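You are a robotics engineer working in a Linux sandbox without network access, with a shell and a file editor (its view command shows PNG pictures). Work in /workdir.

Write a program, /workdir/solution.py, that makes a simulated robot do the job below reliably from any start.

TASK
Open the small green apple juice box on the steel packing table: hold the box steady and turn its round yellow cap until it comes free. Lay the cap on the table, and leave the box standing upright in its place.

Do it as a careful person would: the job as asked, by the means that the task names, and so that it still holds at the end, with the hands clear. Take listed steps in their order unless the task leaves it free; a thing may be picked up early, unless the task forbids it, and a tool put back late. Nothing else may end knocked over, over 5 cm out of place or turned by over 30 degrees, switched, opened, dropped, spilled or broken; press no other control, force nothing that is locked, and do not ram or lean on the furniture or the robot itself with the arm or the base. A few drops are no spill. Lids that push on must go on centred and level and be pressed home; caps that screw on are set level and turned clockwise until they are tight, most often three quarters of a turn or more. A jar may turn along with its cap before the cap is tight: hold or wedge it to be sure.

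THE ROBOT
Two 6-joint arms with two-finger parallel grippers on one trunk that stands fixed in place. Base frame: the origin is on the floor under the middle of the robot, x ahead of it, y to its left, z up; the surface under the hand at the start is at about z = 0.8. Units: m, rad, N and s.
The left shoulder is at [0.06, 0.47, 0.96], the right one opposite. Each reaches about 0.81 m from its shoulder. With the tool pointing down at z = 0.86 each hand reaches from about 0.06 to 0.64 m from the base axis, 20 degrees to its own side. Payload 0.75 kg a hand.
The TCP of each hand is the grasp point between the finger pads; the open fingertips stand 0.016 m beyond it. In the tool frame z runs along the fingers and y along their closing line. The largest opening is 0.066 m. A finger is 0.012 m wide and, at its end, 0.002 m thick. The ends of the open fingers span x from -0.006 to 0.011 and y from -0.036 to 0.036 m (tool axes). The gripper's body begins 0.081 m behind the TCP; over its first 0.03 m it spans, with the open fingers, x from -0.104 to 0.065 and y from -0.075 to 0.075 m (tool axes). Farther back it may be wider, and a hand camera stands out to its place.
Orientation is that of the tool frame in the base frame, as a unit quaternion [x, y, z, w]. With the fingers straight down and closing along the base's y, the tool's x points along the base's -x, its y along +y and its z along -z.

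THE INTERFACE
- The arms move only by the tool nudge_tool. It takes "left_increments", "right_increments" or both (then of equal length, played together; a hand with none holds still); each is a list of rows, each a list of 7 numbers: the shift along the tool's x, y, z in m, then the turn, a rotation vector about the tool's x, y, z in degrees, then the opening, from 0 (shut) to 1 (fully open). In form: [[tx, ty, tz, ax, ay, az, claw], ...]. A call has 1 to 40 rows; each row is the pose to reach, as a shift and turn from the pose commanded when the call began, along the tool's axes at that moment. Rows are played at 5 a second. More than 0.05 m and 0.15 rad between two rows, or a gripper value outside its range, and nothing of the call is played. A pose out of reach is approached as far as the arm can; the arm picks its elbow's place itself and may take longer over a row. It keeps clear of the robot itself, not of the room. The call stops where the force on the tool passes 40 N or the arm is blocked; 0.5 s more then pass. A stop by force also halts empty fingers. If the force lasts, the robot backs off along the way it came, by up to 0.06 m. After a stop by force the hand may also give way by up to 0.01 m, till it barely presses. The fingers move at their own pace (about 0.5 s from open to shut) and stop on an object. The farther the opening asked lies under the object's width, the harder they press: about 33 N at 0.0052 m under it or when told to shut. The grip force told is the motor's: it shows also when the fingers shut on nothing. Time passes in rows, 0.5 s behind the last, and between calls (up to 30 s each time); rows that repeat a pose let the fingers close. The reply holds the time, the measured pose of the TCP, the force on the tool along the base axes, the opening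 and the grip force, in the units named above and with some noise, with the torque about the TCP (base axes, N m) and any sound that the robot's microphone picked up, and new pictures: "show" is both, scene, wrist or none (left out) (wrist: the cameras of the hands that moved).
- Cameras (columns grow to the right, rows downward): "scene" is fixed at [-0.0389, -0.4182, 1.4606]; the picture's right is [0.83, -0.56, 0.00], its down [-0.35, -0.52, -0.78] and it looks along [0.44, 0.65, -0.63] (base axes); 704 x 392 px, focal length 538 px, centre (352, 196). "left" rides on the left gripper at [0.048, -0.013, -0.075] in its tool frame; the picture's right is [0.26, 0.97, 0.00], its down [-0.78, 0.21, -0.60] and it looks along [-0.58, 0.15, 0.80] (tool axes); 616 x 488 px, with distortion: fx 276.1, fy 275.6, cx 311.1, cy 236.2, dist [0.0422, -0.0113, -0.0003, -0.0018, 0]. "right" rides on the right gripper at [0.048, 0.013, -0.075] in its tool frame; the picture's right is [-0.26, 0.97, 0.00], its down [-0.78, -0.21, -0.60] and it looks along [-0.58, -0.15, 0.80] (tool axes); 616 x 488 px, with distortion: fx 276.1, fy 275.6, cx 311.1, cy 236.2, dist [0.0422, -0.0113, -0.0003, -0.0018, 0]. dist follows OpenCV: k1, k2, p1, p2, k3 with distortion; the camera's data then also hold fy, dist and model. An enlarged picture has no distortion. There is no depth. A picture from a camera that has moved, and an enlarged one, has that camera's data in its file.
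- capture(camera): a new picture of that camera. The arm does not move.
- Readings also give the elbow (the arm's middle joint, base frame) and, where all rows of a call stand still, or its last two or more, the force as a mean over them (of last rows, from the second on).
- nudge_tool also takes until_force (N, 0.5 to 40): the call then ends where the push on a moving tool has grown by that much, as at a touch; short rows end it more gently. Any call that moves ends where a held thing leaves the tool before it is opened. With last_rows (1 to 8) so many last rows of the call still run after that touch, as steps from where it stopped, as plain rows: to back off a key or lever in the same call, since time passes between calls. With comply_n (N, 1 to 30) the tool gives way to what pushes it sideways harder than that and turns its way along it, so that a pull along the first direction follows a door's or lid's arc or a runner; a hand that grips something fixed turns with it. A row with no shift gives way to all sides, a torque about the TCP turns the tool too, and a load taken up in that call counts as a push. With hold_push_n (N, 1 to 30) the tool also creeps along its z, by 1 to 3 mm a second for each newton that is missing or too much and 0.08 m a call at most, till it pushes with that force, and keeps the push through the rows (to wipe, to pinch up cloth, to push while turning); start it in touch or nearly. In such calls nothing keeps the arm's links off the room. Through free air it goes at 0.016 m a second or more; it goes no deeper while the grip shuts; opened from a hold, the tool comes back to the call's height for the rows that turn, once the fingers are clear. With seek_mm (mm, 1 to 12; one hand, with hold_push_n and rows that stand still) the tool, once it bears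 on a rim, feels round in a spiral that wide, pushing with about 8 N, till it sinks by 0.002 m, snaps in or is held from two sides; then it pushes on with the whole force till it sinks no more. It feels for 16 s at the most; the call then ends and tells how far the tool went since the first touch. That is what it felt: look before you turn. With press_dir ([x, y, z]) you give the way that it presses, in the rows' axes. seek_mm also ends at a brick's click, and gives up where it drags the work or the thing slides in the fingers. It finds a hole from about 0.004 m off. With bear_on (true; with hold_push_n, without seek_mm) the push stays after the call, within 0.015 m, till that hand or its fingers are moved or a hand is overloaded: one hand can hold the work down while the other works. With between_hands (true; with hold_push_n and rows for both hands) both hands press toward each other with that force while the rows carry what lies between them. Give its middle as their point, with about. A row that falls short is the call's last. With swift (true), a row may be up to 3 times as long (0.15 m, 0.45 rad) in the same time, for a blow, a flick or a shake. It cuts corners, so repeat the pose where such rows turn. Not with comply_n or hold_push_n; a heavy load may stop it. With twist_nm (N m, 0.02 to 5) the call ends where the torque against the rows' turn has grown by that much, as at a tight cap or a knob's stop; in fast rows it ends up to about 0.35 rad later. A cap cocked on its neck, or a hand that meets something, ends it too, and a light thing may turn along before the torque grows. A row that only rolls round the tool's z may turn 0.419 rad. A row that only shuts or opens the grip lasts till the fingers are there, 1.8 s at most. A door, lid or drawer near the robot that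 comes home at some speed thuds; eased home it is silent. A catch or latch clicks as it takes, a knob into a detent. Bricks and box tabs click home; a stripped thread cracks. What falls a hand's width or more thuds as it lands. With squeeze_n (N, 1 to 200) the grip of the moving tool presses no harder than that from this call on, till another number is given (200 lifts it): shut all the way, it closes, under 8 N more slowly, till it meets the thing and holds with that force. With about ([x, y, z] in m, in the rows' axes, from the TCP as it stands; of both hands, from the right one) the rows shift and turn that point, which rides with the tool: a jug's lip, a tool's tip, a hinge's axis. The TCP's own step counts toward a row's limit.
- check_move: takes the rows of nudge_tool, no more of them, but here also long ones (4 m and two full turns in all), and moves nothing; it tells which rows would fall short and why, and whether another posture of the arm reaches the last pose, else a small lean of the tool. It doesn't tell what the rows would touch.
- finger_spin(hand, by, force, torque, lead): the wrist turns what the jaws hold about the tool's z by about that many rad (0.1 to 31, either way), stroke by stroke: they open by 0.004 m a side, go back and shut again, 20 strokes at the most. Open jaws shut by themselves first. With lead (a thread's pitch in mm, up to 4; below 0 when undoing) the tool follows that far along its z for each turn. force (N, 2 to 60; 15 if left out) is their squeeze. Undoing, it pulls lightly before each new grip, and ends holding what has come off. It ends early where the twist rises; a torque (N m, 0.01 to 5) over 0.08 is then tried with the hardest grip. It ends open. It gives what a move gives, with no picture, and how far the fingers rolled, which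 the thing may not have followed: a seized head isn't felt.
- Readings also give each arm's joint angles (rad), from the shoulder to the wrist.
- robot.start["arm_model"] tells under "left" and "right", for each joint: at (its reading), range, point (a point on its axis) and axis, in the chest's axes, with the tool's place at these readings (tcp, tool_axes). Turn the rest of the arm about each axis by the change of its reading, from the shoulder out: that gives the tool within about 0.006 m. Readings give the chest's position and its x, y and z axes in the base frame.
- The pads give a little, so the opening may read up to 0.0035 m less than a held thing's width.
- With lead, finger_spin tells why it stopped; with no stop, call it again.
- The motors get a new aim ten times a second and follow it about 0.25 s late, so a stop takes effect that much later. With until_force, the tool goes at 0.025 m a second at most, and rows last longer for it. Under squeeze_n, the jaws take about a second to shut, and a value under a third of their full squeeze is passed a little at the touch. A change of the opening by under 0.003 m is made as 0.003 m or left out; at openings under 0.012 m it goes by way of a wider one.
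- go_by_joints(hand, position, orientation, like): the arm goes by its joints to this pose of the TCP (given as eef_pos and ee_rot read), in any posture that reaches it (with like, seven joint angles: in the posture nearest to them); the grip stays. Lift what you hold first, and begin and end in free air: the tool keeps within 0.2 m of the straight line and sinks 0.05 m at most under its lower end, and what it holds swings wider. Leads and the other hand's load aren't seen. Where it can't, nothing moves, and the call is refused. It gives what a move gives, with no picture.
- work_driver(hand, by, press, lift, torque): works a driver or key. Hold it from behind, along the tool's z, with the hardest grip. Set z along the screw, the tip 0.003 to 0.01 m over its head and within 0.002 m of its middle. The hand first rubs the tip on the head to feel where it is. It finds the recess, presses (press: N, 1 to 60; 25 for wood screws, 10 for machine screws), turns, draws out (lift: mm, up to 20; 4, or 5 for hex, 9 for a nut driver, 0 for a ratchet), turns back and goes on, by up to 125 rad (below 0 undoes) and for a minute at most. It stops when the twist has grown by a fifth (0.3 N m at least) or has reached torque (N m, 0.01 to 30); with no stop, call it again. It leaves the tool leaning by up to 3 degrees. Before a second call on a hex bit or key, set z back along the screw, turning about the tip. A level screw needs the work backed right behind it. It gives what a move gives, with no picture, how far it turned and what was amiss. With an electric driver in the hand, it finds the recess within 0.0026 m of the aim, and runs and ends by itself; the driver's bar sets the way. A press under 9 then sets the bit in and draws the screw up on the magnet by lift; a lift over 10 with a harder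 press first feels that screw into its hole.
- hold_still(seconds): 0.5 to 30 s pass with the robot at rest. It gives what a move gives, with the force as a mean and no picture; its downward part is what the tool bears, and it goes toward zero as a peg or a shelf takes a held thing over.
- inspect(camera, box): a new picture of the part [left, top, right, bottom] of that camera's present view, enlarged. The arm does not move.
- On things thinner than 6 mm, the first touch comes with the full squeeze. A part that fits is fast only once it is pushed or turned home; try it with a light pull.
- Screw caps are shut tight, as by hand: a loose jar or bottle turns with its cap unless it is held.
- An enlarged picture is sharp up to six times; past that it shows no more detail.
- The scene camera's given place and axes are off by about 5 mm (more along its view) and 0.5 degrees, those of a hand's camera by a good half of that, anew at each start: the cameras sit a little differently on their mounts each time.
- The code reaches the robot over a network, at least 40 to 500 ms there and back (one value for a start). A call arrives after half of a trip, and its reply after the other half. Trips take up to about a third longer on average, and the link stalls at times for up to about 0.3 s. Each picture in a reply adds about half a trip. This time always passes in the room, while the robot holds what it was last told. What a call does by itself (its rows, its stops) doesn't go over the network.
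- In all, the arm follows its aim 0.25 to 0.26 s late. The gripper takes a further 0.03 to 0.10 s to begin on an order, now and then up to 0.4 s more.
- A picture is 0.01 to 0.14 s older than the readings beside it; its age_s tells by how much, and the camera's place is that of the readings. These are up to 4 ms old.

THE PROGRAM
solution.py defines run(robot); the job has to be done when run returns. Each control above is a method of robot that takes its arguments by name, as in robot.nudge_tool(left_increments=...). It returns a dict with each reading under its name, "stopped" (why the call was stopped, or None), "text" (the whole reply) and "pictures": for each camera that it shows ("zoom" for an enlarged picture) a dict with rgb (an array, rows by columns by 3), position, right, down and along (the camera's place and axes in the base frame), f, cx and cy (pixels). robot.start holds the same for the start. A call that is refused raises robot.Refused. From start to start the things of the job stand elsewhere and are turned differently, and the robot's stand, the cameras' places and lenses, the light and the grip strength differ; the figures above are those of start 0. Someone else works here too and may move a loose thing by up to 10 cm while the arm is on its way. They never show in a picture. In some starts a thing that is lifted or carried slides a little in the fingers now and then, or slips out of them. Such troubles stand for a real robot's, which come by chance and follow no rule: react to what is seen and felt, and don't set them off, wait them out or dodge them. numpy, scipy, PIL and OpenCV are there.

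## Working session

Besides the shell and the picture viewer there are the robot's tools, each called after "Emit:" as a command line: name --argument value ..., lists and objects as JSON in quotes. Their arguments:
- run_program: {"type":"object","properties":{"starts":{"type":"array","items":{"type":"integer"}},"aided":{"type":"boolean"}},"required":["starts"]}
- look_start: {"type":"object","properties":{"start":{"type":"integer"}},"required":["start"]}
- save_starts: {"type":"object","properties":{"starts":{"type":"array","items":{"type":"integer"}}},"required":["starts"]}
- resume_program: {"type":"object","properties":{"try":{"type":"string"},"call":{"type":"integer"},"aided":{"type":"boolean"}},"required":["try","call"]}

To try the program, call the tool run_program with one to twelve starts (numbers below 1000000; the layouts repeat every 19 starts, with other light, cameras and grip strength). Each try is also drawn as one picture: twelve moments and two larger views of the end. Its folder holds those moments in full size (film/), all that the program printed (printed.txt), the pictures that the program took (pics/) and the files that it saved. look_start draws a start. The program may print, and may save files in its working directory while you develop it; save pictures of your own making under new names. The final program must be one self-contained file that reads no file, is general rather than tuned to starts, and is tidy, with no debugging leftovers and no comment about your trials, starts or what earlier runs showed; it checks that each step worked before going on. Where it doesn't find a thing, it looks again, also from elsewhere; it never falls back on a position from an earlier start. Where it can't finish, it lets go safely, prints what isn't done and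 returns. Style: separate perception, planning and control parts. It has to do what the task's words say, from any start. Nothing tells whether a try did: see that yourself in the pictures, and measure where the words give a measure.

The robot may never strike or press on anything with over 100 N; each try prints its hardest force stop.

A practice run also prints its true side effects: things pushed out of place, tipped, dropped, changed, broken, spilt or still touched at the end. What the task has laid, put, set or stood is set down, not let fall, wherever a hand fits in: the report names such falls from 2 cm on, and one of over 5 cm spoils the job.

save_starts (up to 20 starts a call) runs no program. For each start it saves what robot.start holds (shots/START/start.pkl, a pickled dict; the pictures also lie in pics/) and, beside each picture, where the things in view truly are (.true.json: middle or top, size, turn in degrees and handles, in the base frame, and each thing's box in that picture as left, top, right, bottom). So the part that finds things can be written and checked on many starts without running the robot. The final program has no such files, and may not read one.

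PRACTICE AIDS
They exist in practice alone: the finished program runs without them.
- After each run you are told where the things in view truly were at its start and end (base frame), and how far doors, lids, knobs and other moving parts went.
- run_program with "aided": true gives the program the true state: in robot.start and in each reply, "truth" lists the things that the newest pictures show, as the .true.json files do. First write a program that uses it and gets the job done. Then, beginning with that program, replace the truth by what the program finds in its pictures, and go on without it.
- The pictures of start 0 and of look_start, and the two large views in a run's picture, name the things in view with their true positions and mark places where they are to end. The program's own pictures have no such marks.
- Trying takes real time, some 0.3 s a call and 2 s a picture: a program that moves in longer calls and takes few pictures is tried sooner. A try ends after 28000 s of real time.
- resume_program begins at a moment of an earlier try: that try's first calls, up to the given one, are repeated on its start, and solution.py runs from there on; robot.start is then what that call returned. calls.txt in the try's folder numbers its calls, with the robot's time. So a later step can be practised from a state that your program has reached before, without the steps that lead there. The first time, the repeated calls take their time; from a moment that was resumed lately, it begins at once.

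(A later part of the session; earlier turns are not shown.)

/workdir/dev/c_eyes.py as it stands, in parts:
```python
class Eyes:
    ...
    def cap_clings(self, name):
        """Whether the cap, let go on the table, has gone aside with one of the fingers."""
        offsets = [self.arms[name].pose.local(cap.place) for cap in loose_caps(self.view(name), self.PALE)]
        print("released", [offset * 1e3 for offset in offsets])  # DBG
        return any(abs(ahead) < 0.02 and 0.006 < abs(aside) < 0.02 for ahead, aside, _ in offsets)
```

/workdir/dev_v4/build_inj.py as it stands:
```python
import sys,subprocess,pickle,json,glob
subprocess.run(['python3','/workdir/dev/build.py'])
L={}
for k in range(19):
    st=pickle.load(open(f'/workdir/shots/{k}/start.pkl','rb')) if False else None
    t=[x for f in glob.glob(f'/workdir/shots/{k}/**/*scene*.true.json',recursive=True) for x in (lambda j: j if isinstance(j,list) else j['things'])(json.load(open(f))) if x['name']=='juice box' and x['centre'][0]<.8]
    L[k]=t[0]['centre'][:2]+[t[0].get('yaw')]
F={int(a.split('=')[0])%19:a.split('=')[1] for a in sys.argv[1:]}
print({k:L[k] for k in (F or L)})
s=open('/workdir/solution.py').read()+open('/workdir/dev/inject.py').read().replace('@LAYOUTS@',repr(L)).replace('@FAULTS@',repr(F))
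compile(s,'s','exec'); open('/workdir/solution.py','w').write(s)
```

```bash
cd /workdir; cut -c1-200 runs/047_start600001/debug.txt
```

```text
      TRUTH juice box [0.326, -0.013, 0.859] yaw -63.0 tilt 1 lid [0.349, -0.16, 0.809] yaw 172.0 tilt 5
   #1 t102.2 nudge r n2  p[ 348.4 -162.4  815.7] F[ 1.6  2.2 -1.3] M[-0.03, 0.09, -0.08] w46.2 g0 q6 0.01 
      TRUTH juice box [0.326, -0.013, 0.859] yaw -63.0 tilt 1 lid [0.354, -0.165, 0.809] yaw 172.0 tilt 5
released [array([  0.8, -14.8,  15.6])]
   #3 t104.5 nudge r n3 {'squeeze_n': 20} p[ 348.7 -162.8  815.8] F[ 1.5  2.2 -0.7] M[0.01, 0.08, -0.12] w26.1 g19 q6 0.01 
      TRUTH juice box [0.326, -0.013, 0.859] yaw -63.0 tilt 0 lid [0.347, -0.159, 0.809] yaw 172.0 tilt 5
   #4 t105.9 nudge r n2  p[ 348.8 -162.8  815.8] F[ 1.4  2.7 -1.1] M[-0.02, 0.08, -0.05] w45.9 g0 q6 0.01 
      TRUTH juice box [0.326, -0.013, 0.859] yaw -63.0 tilt 0 lid [0.354, -0.166, 0.809] yaw 173.0 tilt 4
      TRUTH juice box [0.326, -0.013, 0.859] yaw -63.0 tilt 0 lid [0.354, -0.166, 0.808] yaw 175.0 tilt 2
released [array([  1.6, -13.3,  15.7])]
   #6 t107.6 nudge r n3 {'squeeze_n': 35} p[ 348.8 -162.9  815.9] F[ 2.1  2.5 -0.8] M[-0.01, 0.08, -0.08] w26.1 g33 q6 0.01 
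      TRUTH juice box [0.326, -0.013, 0.859] yaw -63.0 tilt 0 lid [0.347, -0.159, 0.806] yaw 175.0 tilt 1
   #7 t109.0 nudge r n2  p[ 349.  -163.1  816. ] F[ 2.6  2.2 -0.8] M[-0.01, 0.09, -0.04] w45.9 g0 q6 0.01 
      TRUTH juice box [0.326, -0.013, 0.859] yaw -63.0 tilt 0 lid [0.347, -0.159, 0.805] yaw 175.0 tilt 0
released [array([ 1.4, -1.9, 16. ])]
   #9 t110.9 nudge r n5  p[ 350.5 -162.6  905.1] F[-2.7 -0.9 -9.3] M[0.32, -0.17, -0.02] w45.9 g0 q6 0.02 
```

```bash
cd /workdir; sed -i 's/0.006 < abs(aside) < 0.02 for/0.006 < abs(aside) < 0.025 for/' dev/c_eyes.py; python3 dev/build_inj.py 600012=early 600013=early 600014=early 600015=drop_pull:1 600016=drop_pull:2 600017=drop_pull:3 600018=drop_carry:0.8 600019=drop_pull:1; cat dev/t_sum.py dev/t_depth.py
```

```text
1374 lines
{11: [0.429, -0.131, -52.0], 12: [0.391, 0.129, 70.0], 13: [0.338, -0.115, -137.0], 14: [0.37, -0.074, -5.0], 15: [0.445, -0.107, 45.0], 16: [0.333, -0.132, 176.0], 17: [0.432, 0.06, -106.0], 18: [0.39, -0.03, -54.0]}
import sys,pickle,glob,re,numpy as np
for d in sorted(glob.glob('runs/%s_*'%sys.argv[1]),key=lambda x:int(x.split('start')[1])):
    try: L=pickle.load(open(d+'/log.pkl','rb'))
    except Exception as e: print(d,e); continue
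    B=[];C=[]
    for n,k,r in L:
        t=[x for x in r.get('truth',[]) if x['name']=='juice box' and x['centre'][0]<.8]
        if t: B.append(t[0]['centre']+[t[0].get('yaw',0),t[0].get('tilt',0)])
    txt=open(d+'/debug.txt').read()
    F=max(np.linalg.norm(r[s+'_wrist_force']) for n,k,r in L if 'left_eef_pos' in r for s in('left','right'))
    line='%s calls %d Fmax %.0f stops %d'%(d[5:],len(L),F,txt.count('stopped in'))
    if B:
        B=np.array(B,float); line+=' box max shift %.0f lift %.0f tilt %.0f yaw %.0f'%(1e3*np.linalg.norm(B[:,:2]-B[0,:2],axis=1).max(),1e3*(B[:,2]-B[0,2]).max(),B[:,4].max(),abs((B[:,3]-B[0,3]+180)%360-180).max())
    line+=' grips %d pulls %s'%(txt.count('cap in hand'),[[round(float(v)) for v in m] for m in re.findall(r'pull (\S+) (\S+)',txt)])
    line+=' minmatch %.2f'%min(float(m) for m in re.findall(r'match (\d\.\d+)',txt))
    print(line,'|',txt.strip().split('\n')[-1][:40])
import sys,glob,pickle,numpy as np
# per run: cap height, hand-over-cap (mm), tilt and grip force from the last stroke to the release
for d in sum([sorted(glob.glob('runs/%s_*'%a)) for a in sys.argv[1:]],[]):
    try: L=pickle.load(open(d+'/log.pkl','rb'))
    except Exception: continue
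    out=[]
    for n,k,r in L:
        if n!='nudge_tool': continue
        s='left' if 'left_increments' in k else 'right'
        lid=[x for x in r.get('truth',[]) if x['name']=='lid' and x['centre'][0]<.8]
        if lid and .022<r[s+'_gripper_width']<.033:
            c=np.array(lid[0]['centre']); p=np.array(r[s+'_eef_pos'])
            if np.linalg.norm(c-p)<.04 and (c[2]>.9185 or c[2]<.91):
                t='%d:%.0f/%d%s'%(c[2]*1e3,(p[2]-c[2])*1e3,lid[0].get('tilt'),'o' if r[s+'_gripper_width']>.029 else '')
                if not out or out[-1]!=t: out.append(t)
    print(d[5:],' '.join(out))
```

Emit:
run_program --starts '[600001,600012,600013,600014,600015,600016,600017,600018,600019,600021,600022,600023]' --aided true

```text
start 600001: the program ran to its end; ended at 110 s after 85 calls; force stops 0; side effects: none; picture: runs/048_start600001/film.png
truly, at the start (base frame, m): juice box middle [0.319, -0.011, 0.859], turned -63.0 degrees; lid middle [0.319, -0.011, 0.916], turned -63.0 degrees; rubber stamp middle [0.51, 0.07, 0.839], turned -90.0 degrees; tare key middle [0.517, 0.17, 0.841], slid to -0.0 (shut 0.0, open 0.002); marker pen middle [0.472, 0.25, 0.809], turned -90.0 degrees; packing slip middle [0.52, -0.03, 0.8], turned -90.0 degrees; void slip middle [0.51, -0.17, 0.8], its own corners [[0.468, -0.11, 0.8], [0.477, -0.235, 0.8], [0.552, -0.23, 0.8], [0.543, -0.105, 0.8]], 100% lying open; label roll middle [0.58, -0.15, 0.838], turned -90.0 degrees
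truly, at the end (base frame, m): juice box middle [0.327, -0.013, 0.859], turned -62.0 degrees; lid middle [0.35, -0.162, 0.805], turned 171.0 degrees; rubber stamp middle [0.51, 0.07, 0.839], turned -90.0 degrees; tare key middle [0.517, 0.17, 0.841], slid to -0.0 (shut 0.0, open 0.002); marker pen middle [0.472, 0.25, 0.809], turned -90.0 degrees; packing slip middle [0.52, -0.03, 0.8], turned -90.0 degrees; void slip middle [0.51, -0.17, 0.8], its own corners [[0.468, -0.11, 0.8], [0.477, -0.235, 0.8], [0.552, -0.23, 0.8], [0.543, -0.105, 0.8]], 100% lying open; label roll middle [0.58, -0.15, 0.838], turned -90.0 degrees
truly, parts that move: tare key slides from 0 (shut) to 2 (open) mm: -0 at the start, -0 to -0 on the way, -0 at the end; print key slides from 0 (shut) to 2 (open) mm: -0 at the start, -0 to -0 on the way, -0 at the end; printer lid turns from 0 (shut) to 100 (open) degrees: -0 at the start, -0 to -0 on the way, -0 at the end
Done: the box stands open in its place and its cap lies on the table.

start 600012: the program ran to its end; ended at 130 s after 112 calls; force stops 0; side effects: none; picture: runs/048_start600012/film.png
truly, at the start (base frame, m): juice box middle [0.429, -0.131, 0.859], turned -52.0 degrees; lid middle [0.429, -0.131, 0.916], turned -52.0 degrees; rubber stamp middle [0.51, 0.07, 0.839], turned -90.0 degrees; tare key middle [0.517, 0.17, 0.841], slid to -0.0 (shut 0.0, open 0.002); packing slip middle [0.52, -0.03, 0.8], turned -90.0 degrees; marker pen middle [0.472, 0.25, 0.809], turned -90.0 degrees; void slip middle [0.51, -0.17, 0.8], its own corners [[0.468, -0.11, 0.8], [0.477, -0.235, 0.8], [0.552, -0.23, 0.8], [0.543, -0.105, 0.8]], 100% lying open; label roll middle [0.58, -0.15, 0.838],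 turned -90.0 degrees; print key middle [0.677, -0.045, 0.89], slid to -0.0 (shut 0.0, open 0.002); parcel scale middle [0.638, 0.25, 0.826], turned -90.0 degrees; label printer middle [0.727, -0.01, 0.844], turned -90.0 degrees; printer lid middle [0.763, -0.01, 0.903], turned to -0.0 degrees (shut 0.0, open 100.0); label roll middle [0.762, -0.01, 0.847], turned -90.0 degrees
truly, at the end (base frame, m): juice box middle [0.433, -0.135, 0.859], turned -55.0 degrees; rubber stamp middle [0.51, 0.07, 0.839], turned -90.0 degrees; tare key middle [0.517, 0.17, 0.841], slid to -0.0 (shut 0.0, open 0.002); packing slip middle [0.52, -0.03, 0.8], turned -90.0 degrees; marker pen middle [0.472, 0.25, 0.809], turned -90.0 degrees; void slip middle [0.51, -0.17, 0.8], its own corners [[0.468, -0.11, 0.8], [0.477, -0.235, 0.8], [0.552, -0.23, 0.8], [0.543, -0.105, 0.8]], 100% lying open; label roll middle [0.58, -0.15, 0.838], turned -90.0 degrees; lid middle [0.349, -0.275, 0.805], turned 139.0 degrees; print key middle [0.677, -0.045, 0.89], slid to -0.0 (shut 0.0, open 0.002); parcel scale middle [0.638, 0.25, 0.826], turned -90.0 degrees; label printer middle [0.727, -0.01, 0.844], turned -90.0 degrees; printer lid middle [0.763, -0.01, 0.903], turned to -0.0 degrees (shut 0.0, open 100.0); label roll middle [0.762, -0.01, 0.847], turned -90.0 degrees
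truly, parts that move: tare key slides from 0 (shut) to 2 (open) mm: -0 at the start, -0 to -0 on the way, -0 at the end; print key slides from 0 (shut) to 2 (open) mm: -0 at the start, -0 to -0 on the way, -0 at the end; printer lid turns from 0 (shut) to 100 (open) degrees: -0 at the start, -0 to -0 on the way, -0 at the end; sealer arm turns from -22 (shut) to 1 (open) degrees: -22 at the start, -22 to -22 on the way, -22 at the end; tape gun roller turns from 0 (shut) to 360 (open) degrees: 0 at the start, 0 to 0 on the way, 0 at the end; tape gun roll turns from 0 (shut) to 360 (open) degrees: -0 at the start, -0 to -0 on the way, -0 at the end
Note: fault early
Done: the box stands open in its place and its cap lies on the table.

start 600013: the program ran to its end; ended at 137 s after 113 calls; force stops 0; side effects: none; picture: runs/048_start600013/film.png
truly, at the start (base frame, m): juice box middle [0.391, 0.129, 0.859], turned 70.0 degrees; lid middle [0.391, 0.129, 0.916], turned 70.0 degrees; tare key middle [0.517, 0.27, 0.841], slid to -0.0 (shut 0.0, open 0.002); marker pen middle [0.472, 0.35, 0.809], turned -90.0 degrees; void slip middle [0.51, -0.07, 0.8], its own corners [[0.468, -0.01, 0.8], [0.477, -0.135, 0.8], [0.552, -0.13, 0.8], [0.543, -0.005, 0.8]], 100% lying open; packing slip middle [0.52, 0.07, 0.8], turned -90.0 degrees; label roll middle [0.58, -0.05, 0.838], turned -90.0 degrees; rubber stamp middle [0.51, 0.17, 0.839], turned -90.0 degrees; parcel scale middle [0.638, 0.35, 0.826], turned -90.0 degrees; print key middle [0.677, 0.055, 0.89], slid to -0.0 (shut 0.0, open 0.002); nut bag middle [0.6, -0.23, 0.815]; ink pad middle [0.715, -0.085, 0.808], turned -90.0 degrees; label printer middle [0.727, 0.09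, 0.844], turned -90.0 degrees; printer lid middle [0.763, 0.09, 0.903], turned to -0.0 degrees (shut 0.0, open 100.0)
truly, at the end (base frame, m): juice box middle [0.397, 0.13, 0.859], turned 72.0 degrees; tare key middle [0.517, 0.27, 0.841], slid to -0.0 (shut 0.0, open 0.002); marker pen middle [0.472, 0.35, 0.809], turned -90.0 degrees; lid middle [0.391, 0.269, 0.805], turned 94.0 degrees; void slip middle [0.51, -0.07, 0.8], its own corners [[0.468, -0.01, 0.8], [0.477, -0.135, 0.8], [0.552, -0.13, 0.8], [0.543, -0.005, 0.8]], 100% lying open; packing slip middle [0.52, 0.07, 0.8], turned -90.0 degrees; label roll middle [0.58, -0.05, 0.838], turned -90.0 degrees; rubber stamp middle [0.51, 0.17, 0.839], turned -90.0 degrees; parcel scale middle [0.638, 0.35, 0.826], turned -90.0 degrees; print key middle [0.677, 0.055, 0.89], slid to -0.0 (shut 0.0, open 0.002); nut bag middle [0.6, -0.23, 0.815]; ink pad middle [0.715, -0.085, 0.808], turned -90.0 degrees; label printer middle [0.727, 0.09, 0.844], turned -90.0 degrees; printer lid middle [0.763, 0.09, 0.903], turned to -0.0 degrees (shut 0.0, open 100.0)
truly, parts that move: tare key slides from 0 (shut) to 2 (open) mm: -0 at the start, -0 to -0 on the way, -0 at the end; print key slides from 0 (shut) to 2 (open) mm: -0 at the start, -0 to -0 on the way, -0 at the end; printer lid turns from 0 (shut) to 100 (open) degrees: -0 at the start, -0 to -0 on the way, -0 at the end; long parcel carton right flap turns from 90 (shut) to -10 (open) degrees: 0 at the start, 0 to 0 on the way, 0 at the end
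Note: fault early
Done: the box stands open in its place and its cap lies on the table.

start 600014: the program ran to its end; ended at 128 s after 108 calls; force stops 0; side effects: none; picture: runs/048_start600014/film.png
truly, at the start (base frame, m): juice box middle [0.338, -0.115, 0.859], turned -137.0 degrees; lid middle [0.338, -0.115, 0.916], turned -137.0 degrees; rubber stamp middle [0.51, 0.07, 0.839], turned -90.0 degrees; packing slip middle [0.52, -0.03, 0.8], turned -90.0 degrees; tare key middle [0.517, 0.17, 0.841], slid to -0.0 (shut 0.0, open 0.002); nut bag middle [0.6, -0.33, 0.815]; void slip middle [0.51, -0.17, 0.8], its own corners [[0.468, -0.11, 0.8], [0.477, -0.235, 0.8], [0.552, -0.23, 0.8], [0.543, -0.105, 0.8]], 100% lying open; tape gun roll middle [0.575, -0.64, 0.888], turned to -0.0 degrees (shut 0.0, open 360.0); label roll middle [0.58, -0.15, 0.838], turned -90.0 degrees; marker pen middle [0.472, 0.25, 0.809], turned -90.0 degrees; print key middle [0.677, -0.045, 0.89], slid to -0.0 (shut 0.0, open 0.002); tape gun roller middle [0.518, -0.64, 0.812], turned to 0.0 degrees (shut 0.0, open 360.0); sealer arm middle [0.78, -0.428, 0.917], turned to -22.0 degrees (shut -22.0, open 1.0); tape gun middle [0.616, -0.64, 0.85], turned 0.0 degrees; label printer middle [0.727, -0.01, 0.844], turned -90.0 degrees; sealer timer dial middle [0.731, -0.535, 0.813], turned to 30.0 degrees (shut -90.0, open 90.0)
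truly, at the end (base frame, m): juice box middle [0.34, -0.119, 0.859], turned -141.0 degrees; rubber stamp middle [0.51, 0.07, 0.839], turned -90.0 degrees; packing slip middle [0.52, -0.03, 0.8], turned -90.0 degrees; lid middle [0.39, -0.254, 0.805], turned 58.0 degrees; nut bag middle [0.6, -0.33, 0.815]; void slip middle [0.51, -0.17, 0.8], its own corners [[0.468, -0.11, 0.8], [0.477, -0.235, 0.8], [0.552, -0.23, 0.8], [0.543, -0.105, 0.8]], 100% lying open; label roll middle [0.58, -0.15, 0.838], turned -90.0 degrees; tape gun roll middle [0.575, -0.64, 0.888], turned to -0.0 degrees (shut 0.0, open 360.0); print key middle [0.677, -0.045, 0.89], slid to -0.0 (shut 0.0, open 0.002); tape gun roller middle [0.518, -0.64, 0.812], turned to 0.0 degrees (shut 0.0, open 360.0); sealer arm middle [0.78, -0.428, 0.917], turned to -22.0 degrees (shut -22.0, open 1.0); tape gun middle [0.616, -0.64, 0.85], turned 0.0 degrees; label printer middle [0.727, -0.01, 0.844], turned -90.0 degrees; printer lid middle [0.763, -0.01, 0.903], turned to -0.0 degrees (shut 0.0, open 100.0); sealer timer dial middle [0.731, -0.535, 0.813], turned to 30.0 degrees (shut -90.0, open 90.0); ink pad middle [0.715, -0.185, 0.808], turned -90.0 degrees
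truly, parts that move: tare key slides from 0 (shut) to 2 (open) mm: -0 at the start, -0 to -0 on the way, -0 at the end; tape gun roll turns from 0 (shut) to 360 (open) degrees: -0 at the start, -0 to -0 on the way, -0 at the end; print key slides from 0 (shut) to 2 (open) mm: -0 at the start, -0 to -0 on the way, -0 at the end; tape gun roller turns from 0 (shut) to 360 (open) degrees: 0 at the start, 0 to 0 on the way, 0 at the end; sealer arm turns from -22 (shut) to 1 (open) degrees: -22 at the start, -22 to -22 on the way, -22 at the end; sealer timer dial turns from -90 (shut) to 90 (open) degrees: 30 at the start, 30 to 30 on the way, 30 at the end; printer lid turns from 0 (shut) to 100 (open) degrees: -0 at the start, -0 to -0 on the way, -0 at the end
Note: fault early
Done: the box stands open in its place and its cap lies on the table.

start 600015: the program ran to its end; ended at 124 s after 92 calls; force stops 0; side effects: none; picture: runs/048_start600015/film.png
truly, at the start (base frame, m): juice box middle [0.37, -0.074, 0.859], turned -5.0 degrees; lid middle [0.37, -0.074, 0.916], turned -5.0 degrees; rubber stamp middle [0.51, 0.07, 0.839], turned -90.0 degrees; tare key middle [0.517, 0.17, 0.841], slid to -0.0 (shut 0.0, open 0.002); packing slip middle [0.52, -0.03, 0.8], turned -90.0 degrees; marker pen middle [0.472, 0.25, 0.809], turned -90.0 degrees; void slip middle [0.51, -0.17, 0.8], its own corners [[0.468, -0.11, 0.8], [0.477, -0.235, 0.8], [0.552, -0.23, 0.8], [0.543, -0.105, 0.8]], 100% lying open; label roll middle [0.58, -0.15, 0.838], turned -90.0 degrees; print key middle [0.677, -0.045, 0.89], slid to -0.0 (shut 0.0, open 0.002); parcel scale middle [0.638, 0.25, 0.826], turned -90.0 degrees; label printer middle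 [0.727, -0.01, 0.844], turned -90.0 degrees; printer lid middle [0.763, -0.01, 0.903], turned to -0.0 degrees (shut 0.0, open 100.0); nut bag middle [0.6, -0.33, 0.815]
truly, at the end (base frame, m): juice box middle [0.37, -0.076, 0.859], turned -8.0 degrees; packing slip middle [0.52, -0.03, 0.8], turned -90.0 degrees; lid middle [0.348, -0.2, 0.805], turned -113.0 degrees; marker pen middle [0.472, 0.25, 0.809], turned -90.0 degrees; void slip middle [0.51, -0.17, 0.8], its own corners [[0.468, -0.11, 0.8], [0.477, -0.235, 0.8], [0.552, -0.23, 0.8], [0.543, -0.105, 0.8]], 100% lying open; label roll middle [0.58, -0.15, 0.838], turned -90.0 degrees; print key middle [0.677, -0.045, 0.89], slid to -0.0 (shut 0.0, open 0.002); parcel scale middle [0.638, 0.25, 0.826], turned -90.0 degrees; label printer middle [0.727, -0.01, 0.844], turned -90.0 degrees; printer lid middle [0.763, -0.01, 0.903], turned to -0.0 degrees (shut 0.0, open 100.0)
truly, parts that move: tare key slides from 0 (shut) to 2 (open) mm: -0 at the start, -0 to -0 on the way, -0 at the end; print key slides from 0 (shut) to 2 (open) mm: -0 at the start, -0 to -0 on the way, -0 at the end; printer lid turns from 0 (shut) to 100 (open) degrees: -0 at the start, -0 to -0 on the way, -0 at the end
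Note: fault drop_pull:1
Note: INJECTED drop at [373.2 -82.4 937.7] 0.0259
Done: the box stands open in its place and its cap lies on the table.

start 600016: the program ran to its end; ended at 118 s after 106 calls; force stops 0; side effects: none; picture: runs/048_start600016/film.png
truly, at the start (base frame, m): juice box middle [0.445, -0.107, 0.859], turned 45.0 degrees; lid middle [0.445, -0.107, 0.916], turned 45.0 degrees; rubber stamp middle [0.56, 0.12, 0.839], turned -90.0 degrees; tare key middle [0.567, 0.22, 0.841], slid to -0.0 (shut 0.0, open 0.002); packing slip middle [0.57, 0.02, 0.8], turned -90.0 degrees; marker pen middle [0.522, 0.3, 0.809], turned -90.0 degrees; void slip middle [0.56, -0.12, 0.8], its own corners [[0.518, -0.06, 0.8], [0.527, -0.185, 0.8], [0.602, -0.18, 0.8], [0.593, -0.055, 0.8]], 100% lying open; label roll middle [0.63, -0.1, 0.838], turned -90.0 degrees; nut bag middle [0.65, -0.28, 0.815]; print key middle [0.727, 0.005, 0.89], slid to -0.0 (shut 0.0, open 0.002)
truly, at the end (base frame, m): juice box middle [0.451, -0.107, 0.859], turned 45.0 degrees; lid middle [0.344, -0.249, 0.805], turned -14.0 degrees; rubber stamp middle [0.56, 0.12, 0.839], turned -90.0 degrees; tare key middle [0.567, 0.22, 0.841], slid to -0.0 (shut 0.0, open 0.002); packing slip middle [0.57, 0.02, 0.8], turned -90.0 degrees; marker pen middle [0.522, 0.3, 0.809], turned -90.0 degrees; void slip middle [0.56, -0.12, 0.8], its own corners [[0.518, -0.06, 0.8], [0.527, -0.185, 0.8], [0.602, -0.18, 0.8], [0.593, -0.055, 0.8]], 100% lying open; label roll middle [0.63, -0.1, 0.838], turned -90.0 degrees; nut bag middle [0.65, -0.28, 0.815]; print key middle [0.727, 0.005, 0.89], slid to -0.0 (shut 0.0, open 0.002)
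truly, parts that move: tare key slides from 0 (shut) to 2 (open) mm: -0 at the start, -0 to -0 on the way, -0 at the end; print key slides from 0 (shut) to 2 (open) mm: -0 at the start, -0 to -0 on the way, -0 at the end; printer lid turns from 0 (shut) to 100 (open) degrees: -0 at the start, -0 to -0 on the way, -0 at the end; tape gun roller turns from 0 (shut) to 360 (open) degrees: 0 at the start, 0 to 0 on the way, 0 at the end; tape gun roll turns from 0 (shut) to 360 (open) degrees: -0 at the start, -0 to -0 on the way, -0 at the end
Note: fault drop_pull:2
Note: INJECTED drop at [ 454.5 -109.9  951.5] 0.0
Done: the box stands open in its place and its cap lies on the table.

start 600017: the program ran to its end; ended at 130 s after 112 calls; force stops 4, the hardest at 40 N; side effects: none; picture: runs/048_start600017/film.png
truly, at the start (base frame, m): juice box middle [0.333, -0.132, 0.859], turned 176.0 degrees; lid middle [0.333, -0.132, 0.916], turned 176.0 degrees; rubber stamp middle [0.51, 0.07, 0.839], turned -90.0 degrees; tare key middle [0.517, 0.17, 0.841], slid to -0.0 (shut 0.0, open 0.002); packing slip middle [0.52, -0.03, 0.8], turned -90.0 degrees; marker pen middle [0.472, 0.25, 0.809], turned -90.0 degrees; void slip middle [0.51, -0.17, 0.8], its own corners [[0.468, -0.11, 0.8], [0.477, -0.235, 0.8], [0.552, -0.23, 0.8], [0.543, -0.105, 0.8]], 100% lying open; label roll middle [0.58, -0.15, 0.838], turned -90.0 degrees; print key middle [0.677, -0.045, 0.89], slid to -0.0 (shut 0.0, open 0.002)
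truly, at the end (base frame, m): juice box middle [0.337, -0.136, 0.859], turned 175.0 degrees; lid middle [0.259, -0.078, 0.805], turned -34.0 degrees; rubber stamp middle [0.51, 0.07, 0.839], turned -90.0 degrees; tare key middle [0.517, 0.17, 0.841], slid to -0.0 (shut 0.0, open 0.002); packing slip middle [0.52, -0.03, 0.8], turned -90.0 degrees; void slip middle [0.51, -0.17, 0.8], its own corners [[0.468, -0.11, 0.8], [0.477, -0.235, 0.8], [0.552, -0.23, 0.8], [0.543, -0.105, 0.8]], 100% lying open; marker pen middle [0.472, 0.25, 0.809], turned -90.0 degrees; label roll middle [0.58, -0.15, 0.838], turned -90.0 degrees; print key middle [0.677, -0.045, 0.89], slid to -0.0 (shut 0.0, open 0.002); nut bag middle [0.6, -0.33, 0.815]
truly, parts that move: tare key slides from 0 (shut) to 2 (open) mm: -0 at the start, -0 to -0 on the way, -0 at the end; print key slides from 0 (shut) to 2 (open) mm: -0 at the start, -0 to -0 on the way, -0 at the end; printer lid turns from 0 (shut) to 100 (open) degrees: -0 at the start, -0 to -0 on the way, -0 at the end
Note: fault drop_pull:3
Note: INJECTED drop at [ 340.2 -129.3  957.8] 0.0
Not done: laying the cap on the table (a hand cannot get back).

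start 600018: the program ran to its end; ended at 149 s after 132 calls; force stops 0; side effects: none; picture: runs/048_start600018/film.png
truly, at the start (base frame, m): juice box middle [0.432, 0.06, 0.859], turned -106.0 degrees; lid middle [0.432, 0.06, 0.916], turned -106.0 degrees; void slip middle [0.51, -0.12, 0.8], its own corners [[0.468, -0.06, 0.8], [0.477, -0.185, 0.8], [0.552, -0.18, 0.8], [0.543, -0.055, 0.8]], 100% lying open; label roll middle [0.58, -0.1, 0.838], turned -90.0 degrees; packing slip middle [0.52, 0.02, 0.8], turned -90.0 degrees; rubber stamp middle [0.51, 0.12, 0.839], turned -90.0 degrees; nut bag middle [0.6, -0.28, 0.815]; tare key middle [0.517, 0.22, 0.841], slid to -0.0 (shut 0.0, open 0.002); print key middle [0.677, 0.005, 0.89], slid to -0.0 (shut 0.0, open 0.002); marker pen middle [0.472, 0.3, 0.809], turned -90.0 degrees; ink pad middle [0.715, -0.135, 0.808], turned -90.0 degrees; label printer middle [0.727, 0.04, 0.844], turned -90.0 degrees
truly, at the end (base frame, m): juice box middle [0.432, 0.063, 0.859], turned -102.0 degrees; void slip middle [0.51, -0.12, 0.8], its own corners [[0.468, -0.06, 0.8], [0.477, -0.185, 0.8], [0.552, -0.18, 0.8], [0.543, -0.055, 0.8]], 100% lying open; label roll middle [0.58, -0.1, 0.838], turned -90.0 degrees; lid middle [0.309, 0.187, 0.805], turned -125.0 degrees; packing slip middle [0.52, 0.02, 0.8], turned -90.0 degrees; rubber stamp middle [0.51, 0.12, 0.839], turned -90.0 degrees; nut bag middle [0.6, -0.28, 0.815]; print key middle [0.677, 0.005, 0.89], slid to -0.0 (shut 0.0, open 0.002); tare key middle [0.517, 0.22, 0.841], slid to -0.0 (shut 0.0, open 0.002); marker pen middle [0.472, 0.3, 0.809], turned -90.0 degrees; ink pad middle [0.715, -0.135, 0.808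], turned -90.0 degrees; label printer middle [0.727, 0.04, 0.844], turned -90.0 degrees
truly, parts that move: tare key slides from 0 (shut) to 2 (open) mm: -0 at the start, -0 to -0 on the way, -0 at the end; print key slides from 0 (shut) to 2 (open) mm: -0 at the start, -0 to -0 on the way, -0 at the end; printer lid turns from 0 (shut) to 100 (open) degrees: -0 at the start, -0 to -0 on the way, -0 at the end
Note: fault drop_carry:0.8
Note: INJECTED drop at [366.1 167.  954.6] 0.0
Done: the box stands open in its place and its cap lies on the table.

start 600019: the program ran to its end; ended at 126 s after 98 calls; force stops 0; side effects: none; picture: runs/048_start600019/film.png
truly, at the start (base frame, m): juice box middle [0.39, -0.03, 0.859], turned -54.0 degrees; lid middle [0.39, -0.03, 0.916], turned -54.0 degrees; void slip middle [0.51, -0.07, 0.8], its own corners [[0.468, -0.01, 0.8], [0.477, -0.135, 0.8], [0.552, -0.13, 0.8], [0.543, -0.005, 0.8]], 100% lying open; nut bag middle [0.6, -0.23, 0.815]; rubber stamp middle [0.51, 0.17, 0.839], turned -90.0 degrees; label roll middle [0.58, -0.05, 0.838], turned -90.0 degrees; packing slip middle [0.52, 0.07, 0.8], turned -90.0 degrees; tare key middle [0.517, 0.27, 0.841], slid to -0.0 (shut 0.0, open 0.002); tape gun roll middle [0.575, -0.54, 0.888], turned to -0.0 degrees (shut 0.0, open 360.0); print key middle [0.677, 0.055, 0.89], slid to -0.0 (shut 0.0, open 0.002); marker pen middle [0.472, 0.35, 0.809], turned -90.0 degrees; tape gun roller middle [0.518, -0.54, 0.812], turned to 0.0 degrees (shut 0.0, open 360.0)
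truly, at the end (base frame, m): juice box middle [0.393, -0.033, 0.859], turned -58.0 degrees; lid middle [0.353, -0.157, 0.805], turned 135.0 degrees; void slip middle [0.51, -0.07, 0.8], its own corners [[0.468, -0.01, 0.8], [0.477, -0.135, 0.8], [0.552, -0.13, 0.8], [0.543, -0.005, 0.8]], 100% lying open; rubber stamp middle [0.51, 0.17, 0.839], turned -90.0 degrees; nut bag middle [0.6, -0.23, 0.815]; packing slip middle [0.52, 0.07, 0.8], turned -90.0 degrees; label roll middle [0.58, -0.05, 0.838], turned -90.0 degrees; tare key middle [0.517, 0.27, 0.841], slid to -0.0 (shut 0.0, open 0.002); tape gun roll middle [0.575, -0.54, 0.888], turned to -0.0 degrees (shut 0.0, open 360.0); print key middle [0.677, 0.055, 0.89], slid to -0.0 (shut 0.0, open 0.002); marker pen middle [0.472, 0.35, 0.809], turned -90.0 degrees; tape gun roller middle [0.518, -0.54, 0.812], turned to 0.0 degrees (shut 0.0, open 360.0)
truly, parts that move: tare key slides from 0 (shut) to 2 (open) mm: -0 at the start, -0 to -0 on the way, -0 at the end; tape gun roll turns from 0 (shut) to 360 (open) degrees: -0 at the start, -0 to -0 on the way, -0 at the end; print key slides from 0 (shut) to 2 (open) mm: -0 at the start, -0 to -0 on the way, -0 at the end; tape gun roller turns from 0 (shut) to 360 (open) degrees: 0 at the start, 0 to 0 on the way, 0 at the end; printer lid turns from 0 (shut) to 100 (open) degrees: -0 at the start, -0 to -0 on the way, -0 at the end
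Note: fault drop_pull:1
Note: INJECTED drop at [398.3 -36.7 939.7] 0.0255
Done: the box stands open in its place and its cap lies on the table.

start 600021: the program ran to its end; ended at 107 s after 84 calls; force stops 0; side effects: none; picture: runs/048_start600021/film.png
truly, at the start (base frame, m): juice box middle [0.339, -0.035, 0.859], turned -162.0 degrees; lid middle [0.339, -0.035, 0.916], turned -162.0 degrees; tare key middle [0.567, 0.17, 0.841], slid to -0.0 (shut 0.0, open 0.002); rubber stamp middle [0.56, 0.07, 0.839], turned -90.0 degrees; marker pen middle [0.522, 0.25, 0.809], turned -90.0 degrees; packing slip middle [0.57, -0.03, 0.8], turned -90.0 degrees; void slip middle [0.56, -0.17, 0.8], its own corners [[0.518, -0.11, 0.8], [0.527, -0.235, 0.8], [0.602, -0.23, 0.8], [0.593, -0.105, 0.8]], 100% lying open; label roll middle [0.63, -0.15, 0.838], turned -90.0 degrees; parcel scale middle [0.688, 0.25, 0.826], turned -90.0 degrees
truly, at the end (base frame, m): juice box middle [0.341, -0.037, 0.859], turned -159.0 degrees; rubber stamp middle [0.56, 0.07, 0.839], turned -90.0 degrees; marker pen middle [0.522, 0.25, 0.809], turned -90.0 degrees; lid middle [0.358, -0.18, 0.805], turned 74.0 degrees; packing slip middle [0.57, -0.03, 0.8], turned -90.0 degrees; void slip middle [0.56, -0.17, 0.8], its own corners [[0.518, -0.11, 0.8], [0.527, -0.235, 0.8], [0.602, -0.23, 0.8], [0.593, -0.105, 0.8]], 100% lying open; parcel scale middle [0.688, 0.25, 0.826], turned -90.0 degrees; label roll middle [0.63, -0.15, 0.838], turned -90.0 degrees; print key middle [0.727, -0.045, 0.89], slid to -0.0 (shut 0.0, open 0.002)
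truly, parts that move: tare key slides from 0 (shut) to 2 (open) mm: -0 at the start, -0 to -0 on the way, -0 at the end; print key slides from 0 (shut) to 2 (open) mm: -0 at the start, -0 to -0 on the way, -0 at the end
Done: the box stands open in its place and its cap lies on the table.

start 600022: the program ran to its end; ended at 140 s after 100 calls; force stops 0; side effects: none; picture: runs/048_start600022/film.png
truly, at the start (base frame, m): juice box middle [0.453, 0.08, 0.859], turned -12.0 degrees; lid middle [0.453, 0.08, 0.916], turned -12.0 degrees; tare key middle [0.517, 0.22, 0.841], slid to -0.0 (shut 0.0, open 0.002); marker pen middle [0.472, 0.3, 0.809], turned -90.0 degrees; void slip middle [0.51, -0.12, 0.8], its own corners [[0.468, -0.06, 0.8], [0.477, -0.185, 0.8], [0.552, -0.18, 0.8], [0.543, -0.055, 0.8]], 100% lying open; packing slip middle [0.52, 0.02, 0.8], turned -90.0 degrees; label roll middle [0.58, -0.1, 0.838], turned -90.0 degrees; rubber stamp middle [0.51, 0.12, 0.839], turned -90.0 degrees; print key middle [0.677, 0.005, 0.89], slid to -0.0 (shut 0.0, open 0.002); parcel scale middle [0.638, 0.3, 0.826], turned -90.0 degrees; nut bag middle [0.6, -0.28, 0.815]; long parcel carton right flap middle [0.397, 0.661, 1.049], turned to 0.0 degrees (shut 90.0, open -10.0); ink pad middle [0.715, -0.135, 0.808], turned -90.0 degrees; label printer middle [0.727, 0.04, 0.844], turned -90.0 degrees; printer lid middle [0.763, 0.04, 0.903], turned to -0.0 degrees (shut 0.0, open 100.0)
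truly, at the end (base frame, m): juice box middle [0.457, 0.082, 0.859], turned -14.0 degrees; lid middle [0.35, 0.234, 0.805], turned -12.0 degrees; tare key middle [0.517, 0.22, 0.841], slid to -0.0 (shut 0.0, open 0.002); void slip middle [0.51, -0.12, 0.8], its own corners [[0.468, -0.06, 0.8], [0.477, -0.185, 0.8], [0.552, -0.18, 0.8], [0.543, -0.055, 0.8]], 100% lying open; marker pen middle [0.472, 0.3, 0.809], turned -90.0 degrees; packing slip middle [0.52, 0.02, 0.8], turned -90.0 degrees; label roll middle [0.58, -0.1, 0.838], turned -90.0 degrees; rubber stamp middle [0.51, 0.12, 0.839], turned -90.0 degrees; print key middle [0.677, 0.005, 0.89], slid to -0.0 (shut 0.0, open 0.002); parcel scale middle [0.638, 0.3, 0.826], turned -90.0 degrees; nut bag middle [0.6, -0.28, 0.815]; ink pad middle [0.715, -0.135, 0.808], turned -90.0 degrees; long parcel carton right flap middle [0.397, 0.661, 1.049], turned to 0.0 degrees (shut 90.0, open -10.0); label printer middle [0.727, 0.04, 0.844], turned -90.0 degrees; printer lid middle [0.763, 0.04, 0.903], turned to -0.0 degrees (shut 0.0, open 100.0)
truly, parts that move: tare key slides from 0 (shut) to 2 (open) mm: -0 at the start, -0 to -0 on the way, -0 at the end; print key slides from 0 (shut) to 2 (open) mm: -0 at the start, -0 to -0 on the way, -0 at the end; long parcel carton right flap turns from 90 (shut) to -10 (open) degrees: 0 at the start, 0 to 0 on the way, 0 at the end; printer lid turns from 0 (shut) to 100 (open) degrees: -0 at the start, -0 to -0 on the way, -0 at the end
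Done: the box stands open in its place and its cap lies on the table.

start 600023: the program ran to its end; ended at 128 s after 88 calls; force stops 0; side effects: none; picture: runs/048_start600023/film.png
truly, at the start (base frame, m): juice box middle [0.424, 0.078, 0.859], turned -153.0 degrees; lid middle [0.424, 0.078, 0.916], turned -153.0 degrees; void slip middle [0.51, -0.07, 0.8], its own corners [[0.468, -0.01, 0.8], [0.477, -0.135, 0.8], [0.552, -0.13, 0.8], [0.543, -0.005, 0.8]], 100% lying open; label roll middle [0.58, -0.05, 0.838], turned -90.0 degrees; packing slip middle [0.52, 0.07, 0.8], turned -90.0 degrees; tare key middle [0.517, 0.27, 0.841], slid to -0.0 (shut 0.0, open 0.002); rubber stamp middle [0.51, 0.17, 0.839], turned -90.0 degrees; marker pen middle [0.472, 0.35, 0.809], turned -90.0 degrees; nut bag middle [0.6, -0.23, 0.815]
truly, at the end (base frame, m): juice box middle [0.421, 0.087, 0.859], turned -153.0 degrees; void slip middle [0.51, -0.07, 0.8], its own corners [[0.468, -0.01, 0.8], [0.477, -0.135, 0.8], [0.552, -0.13, 0.8], [0.543, -0.005, 0.8]], 100% lying open; lid middle [0.347, 0.218, 0.805], turned -98.0 degrees; label roll middle [0.58, -0.05, 0.838], turned -90.0 degrees; packing slip middle [0.52, 0.07, 0.8], turned -90.0 degrees; tare key middle [0.517, 0.27, 0.841], slid to -0.0 (shut 0.0, open 0.002); rubber stamp middle [0.51, 0.17, 0.839], turned -90.0 degrees; marker pen middle [0.472, 0.35, 0.809], turned -90.0 degrees; nut bag middle [0.6, -0.23, 0.815]
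truly, parts that move: tare key slides from 0 (shut) to 2 (open) mm: -0 at the start, -0 to -0 on the way, -0 at the end; print key slides from 0 (shut) to 2 (open) mm: -0 at the start, -0 to -0 on the way, -0 at the end; printer lid turns from 0 (shut) to 100 (open) degrees: -0 at the start, -0 to -0 on the way, -0 at the end
Done: the box stands open in its place and its cap lies on the table.
```

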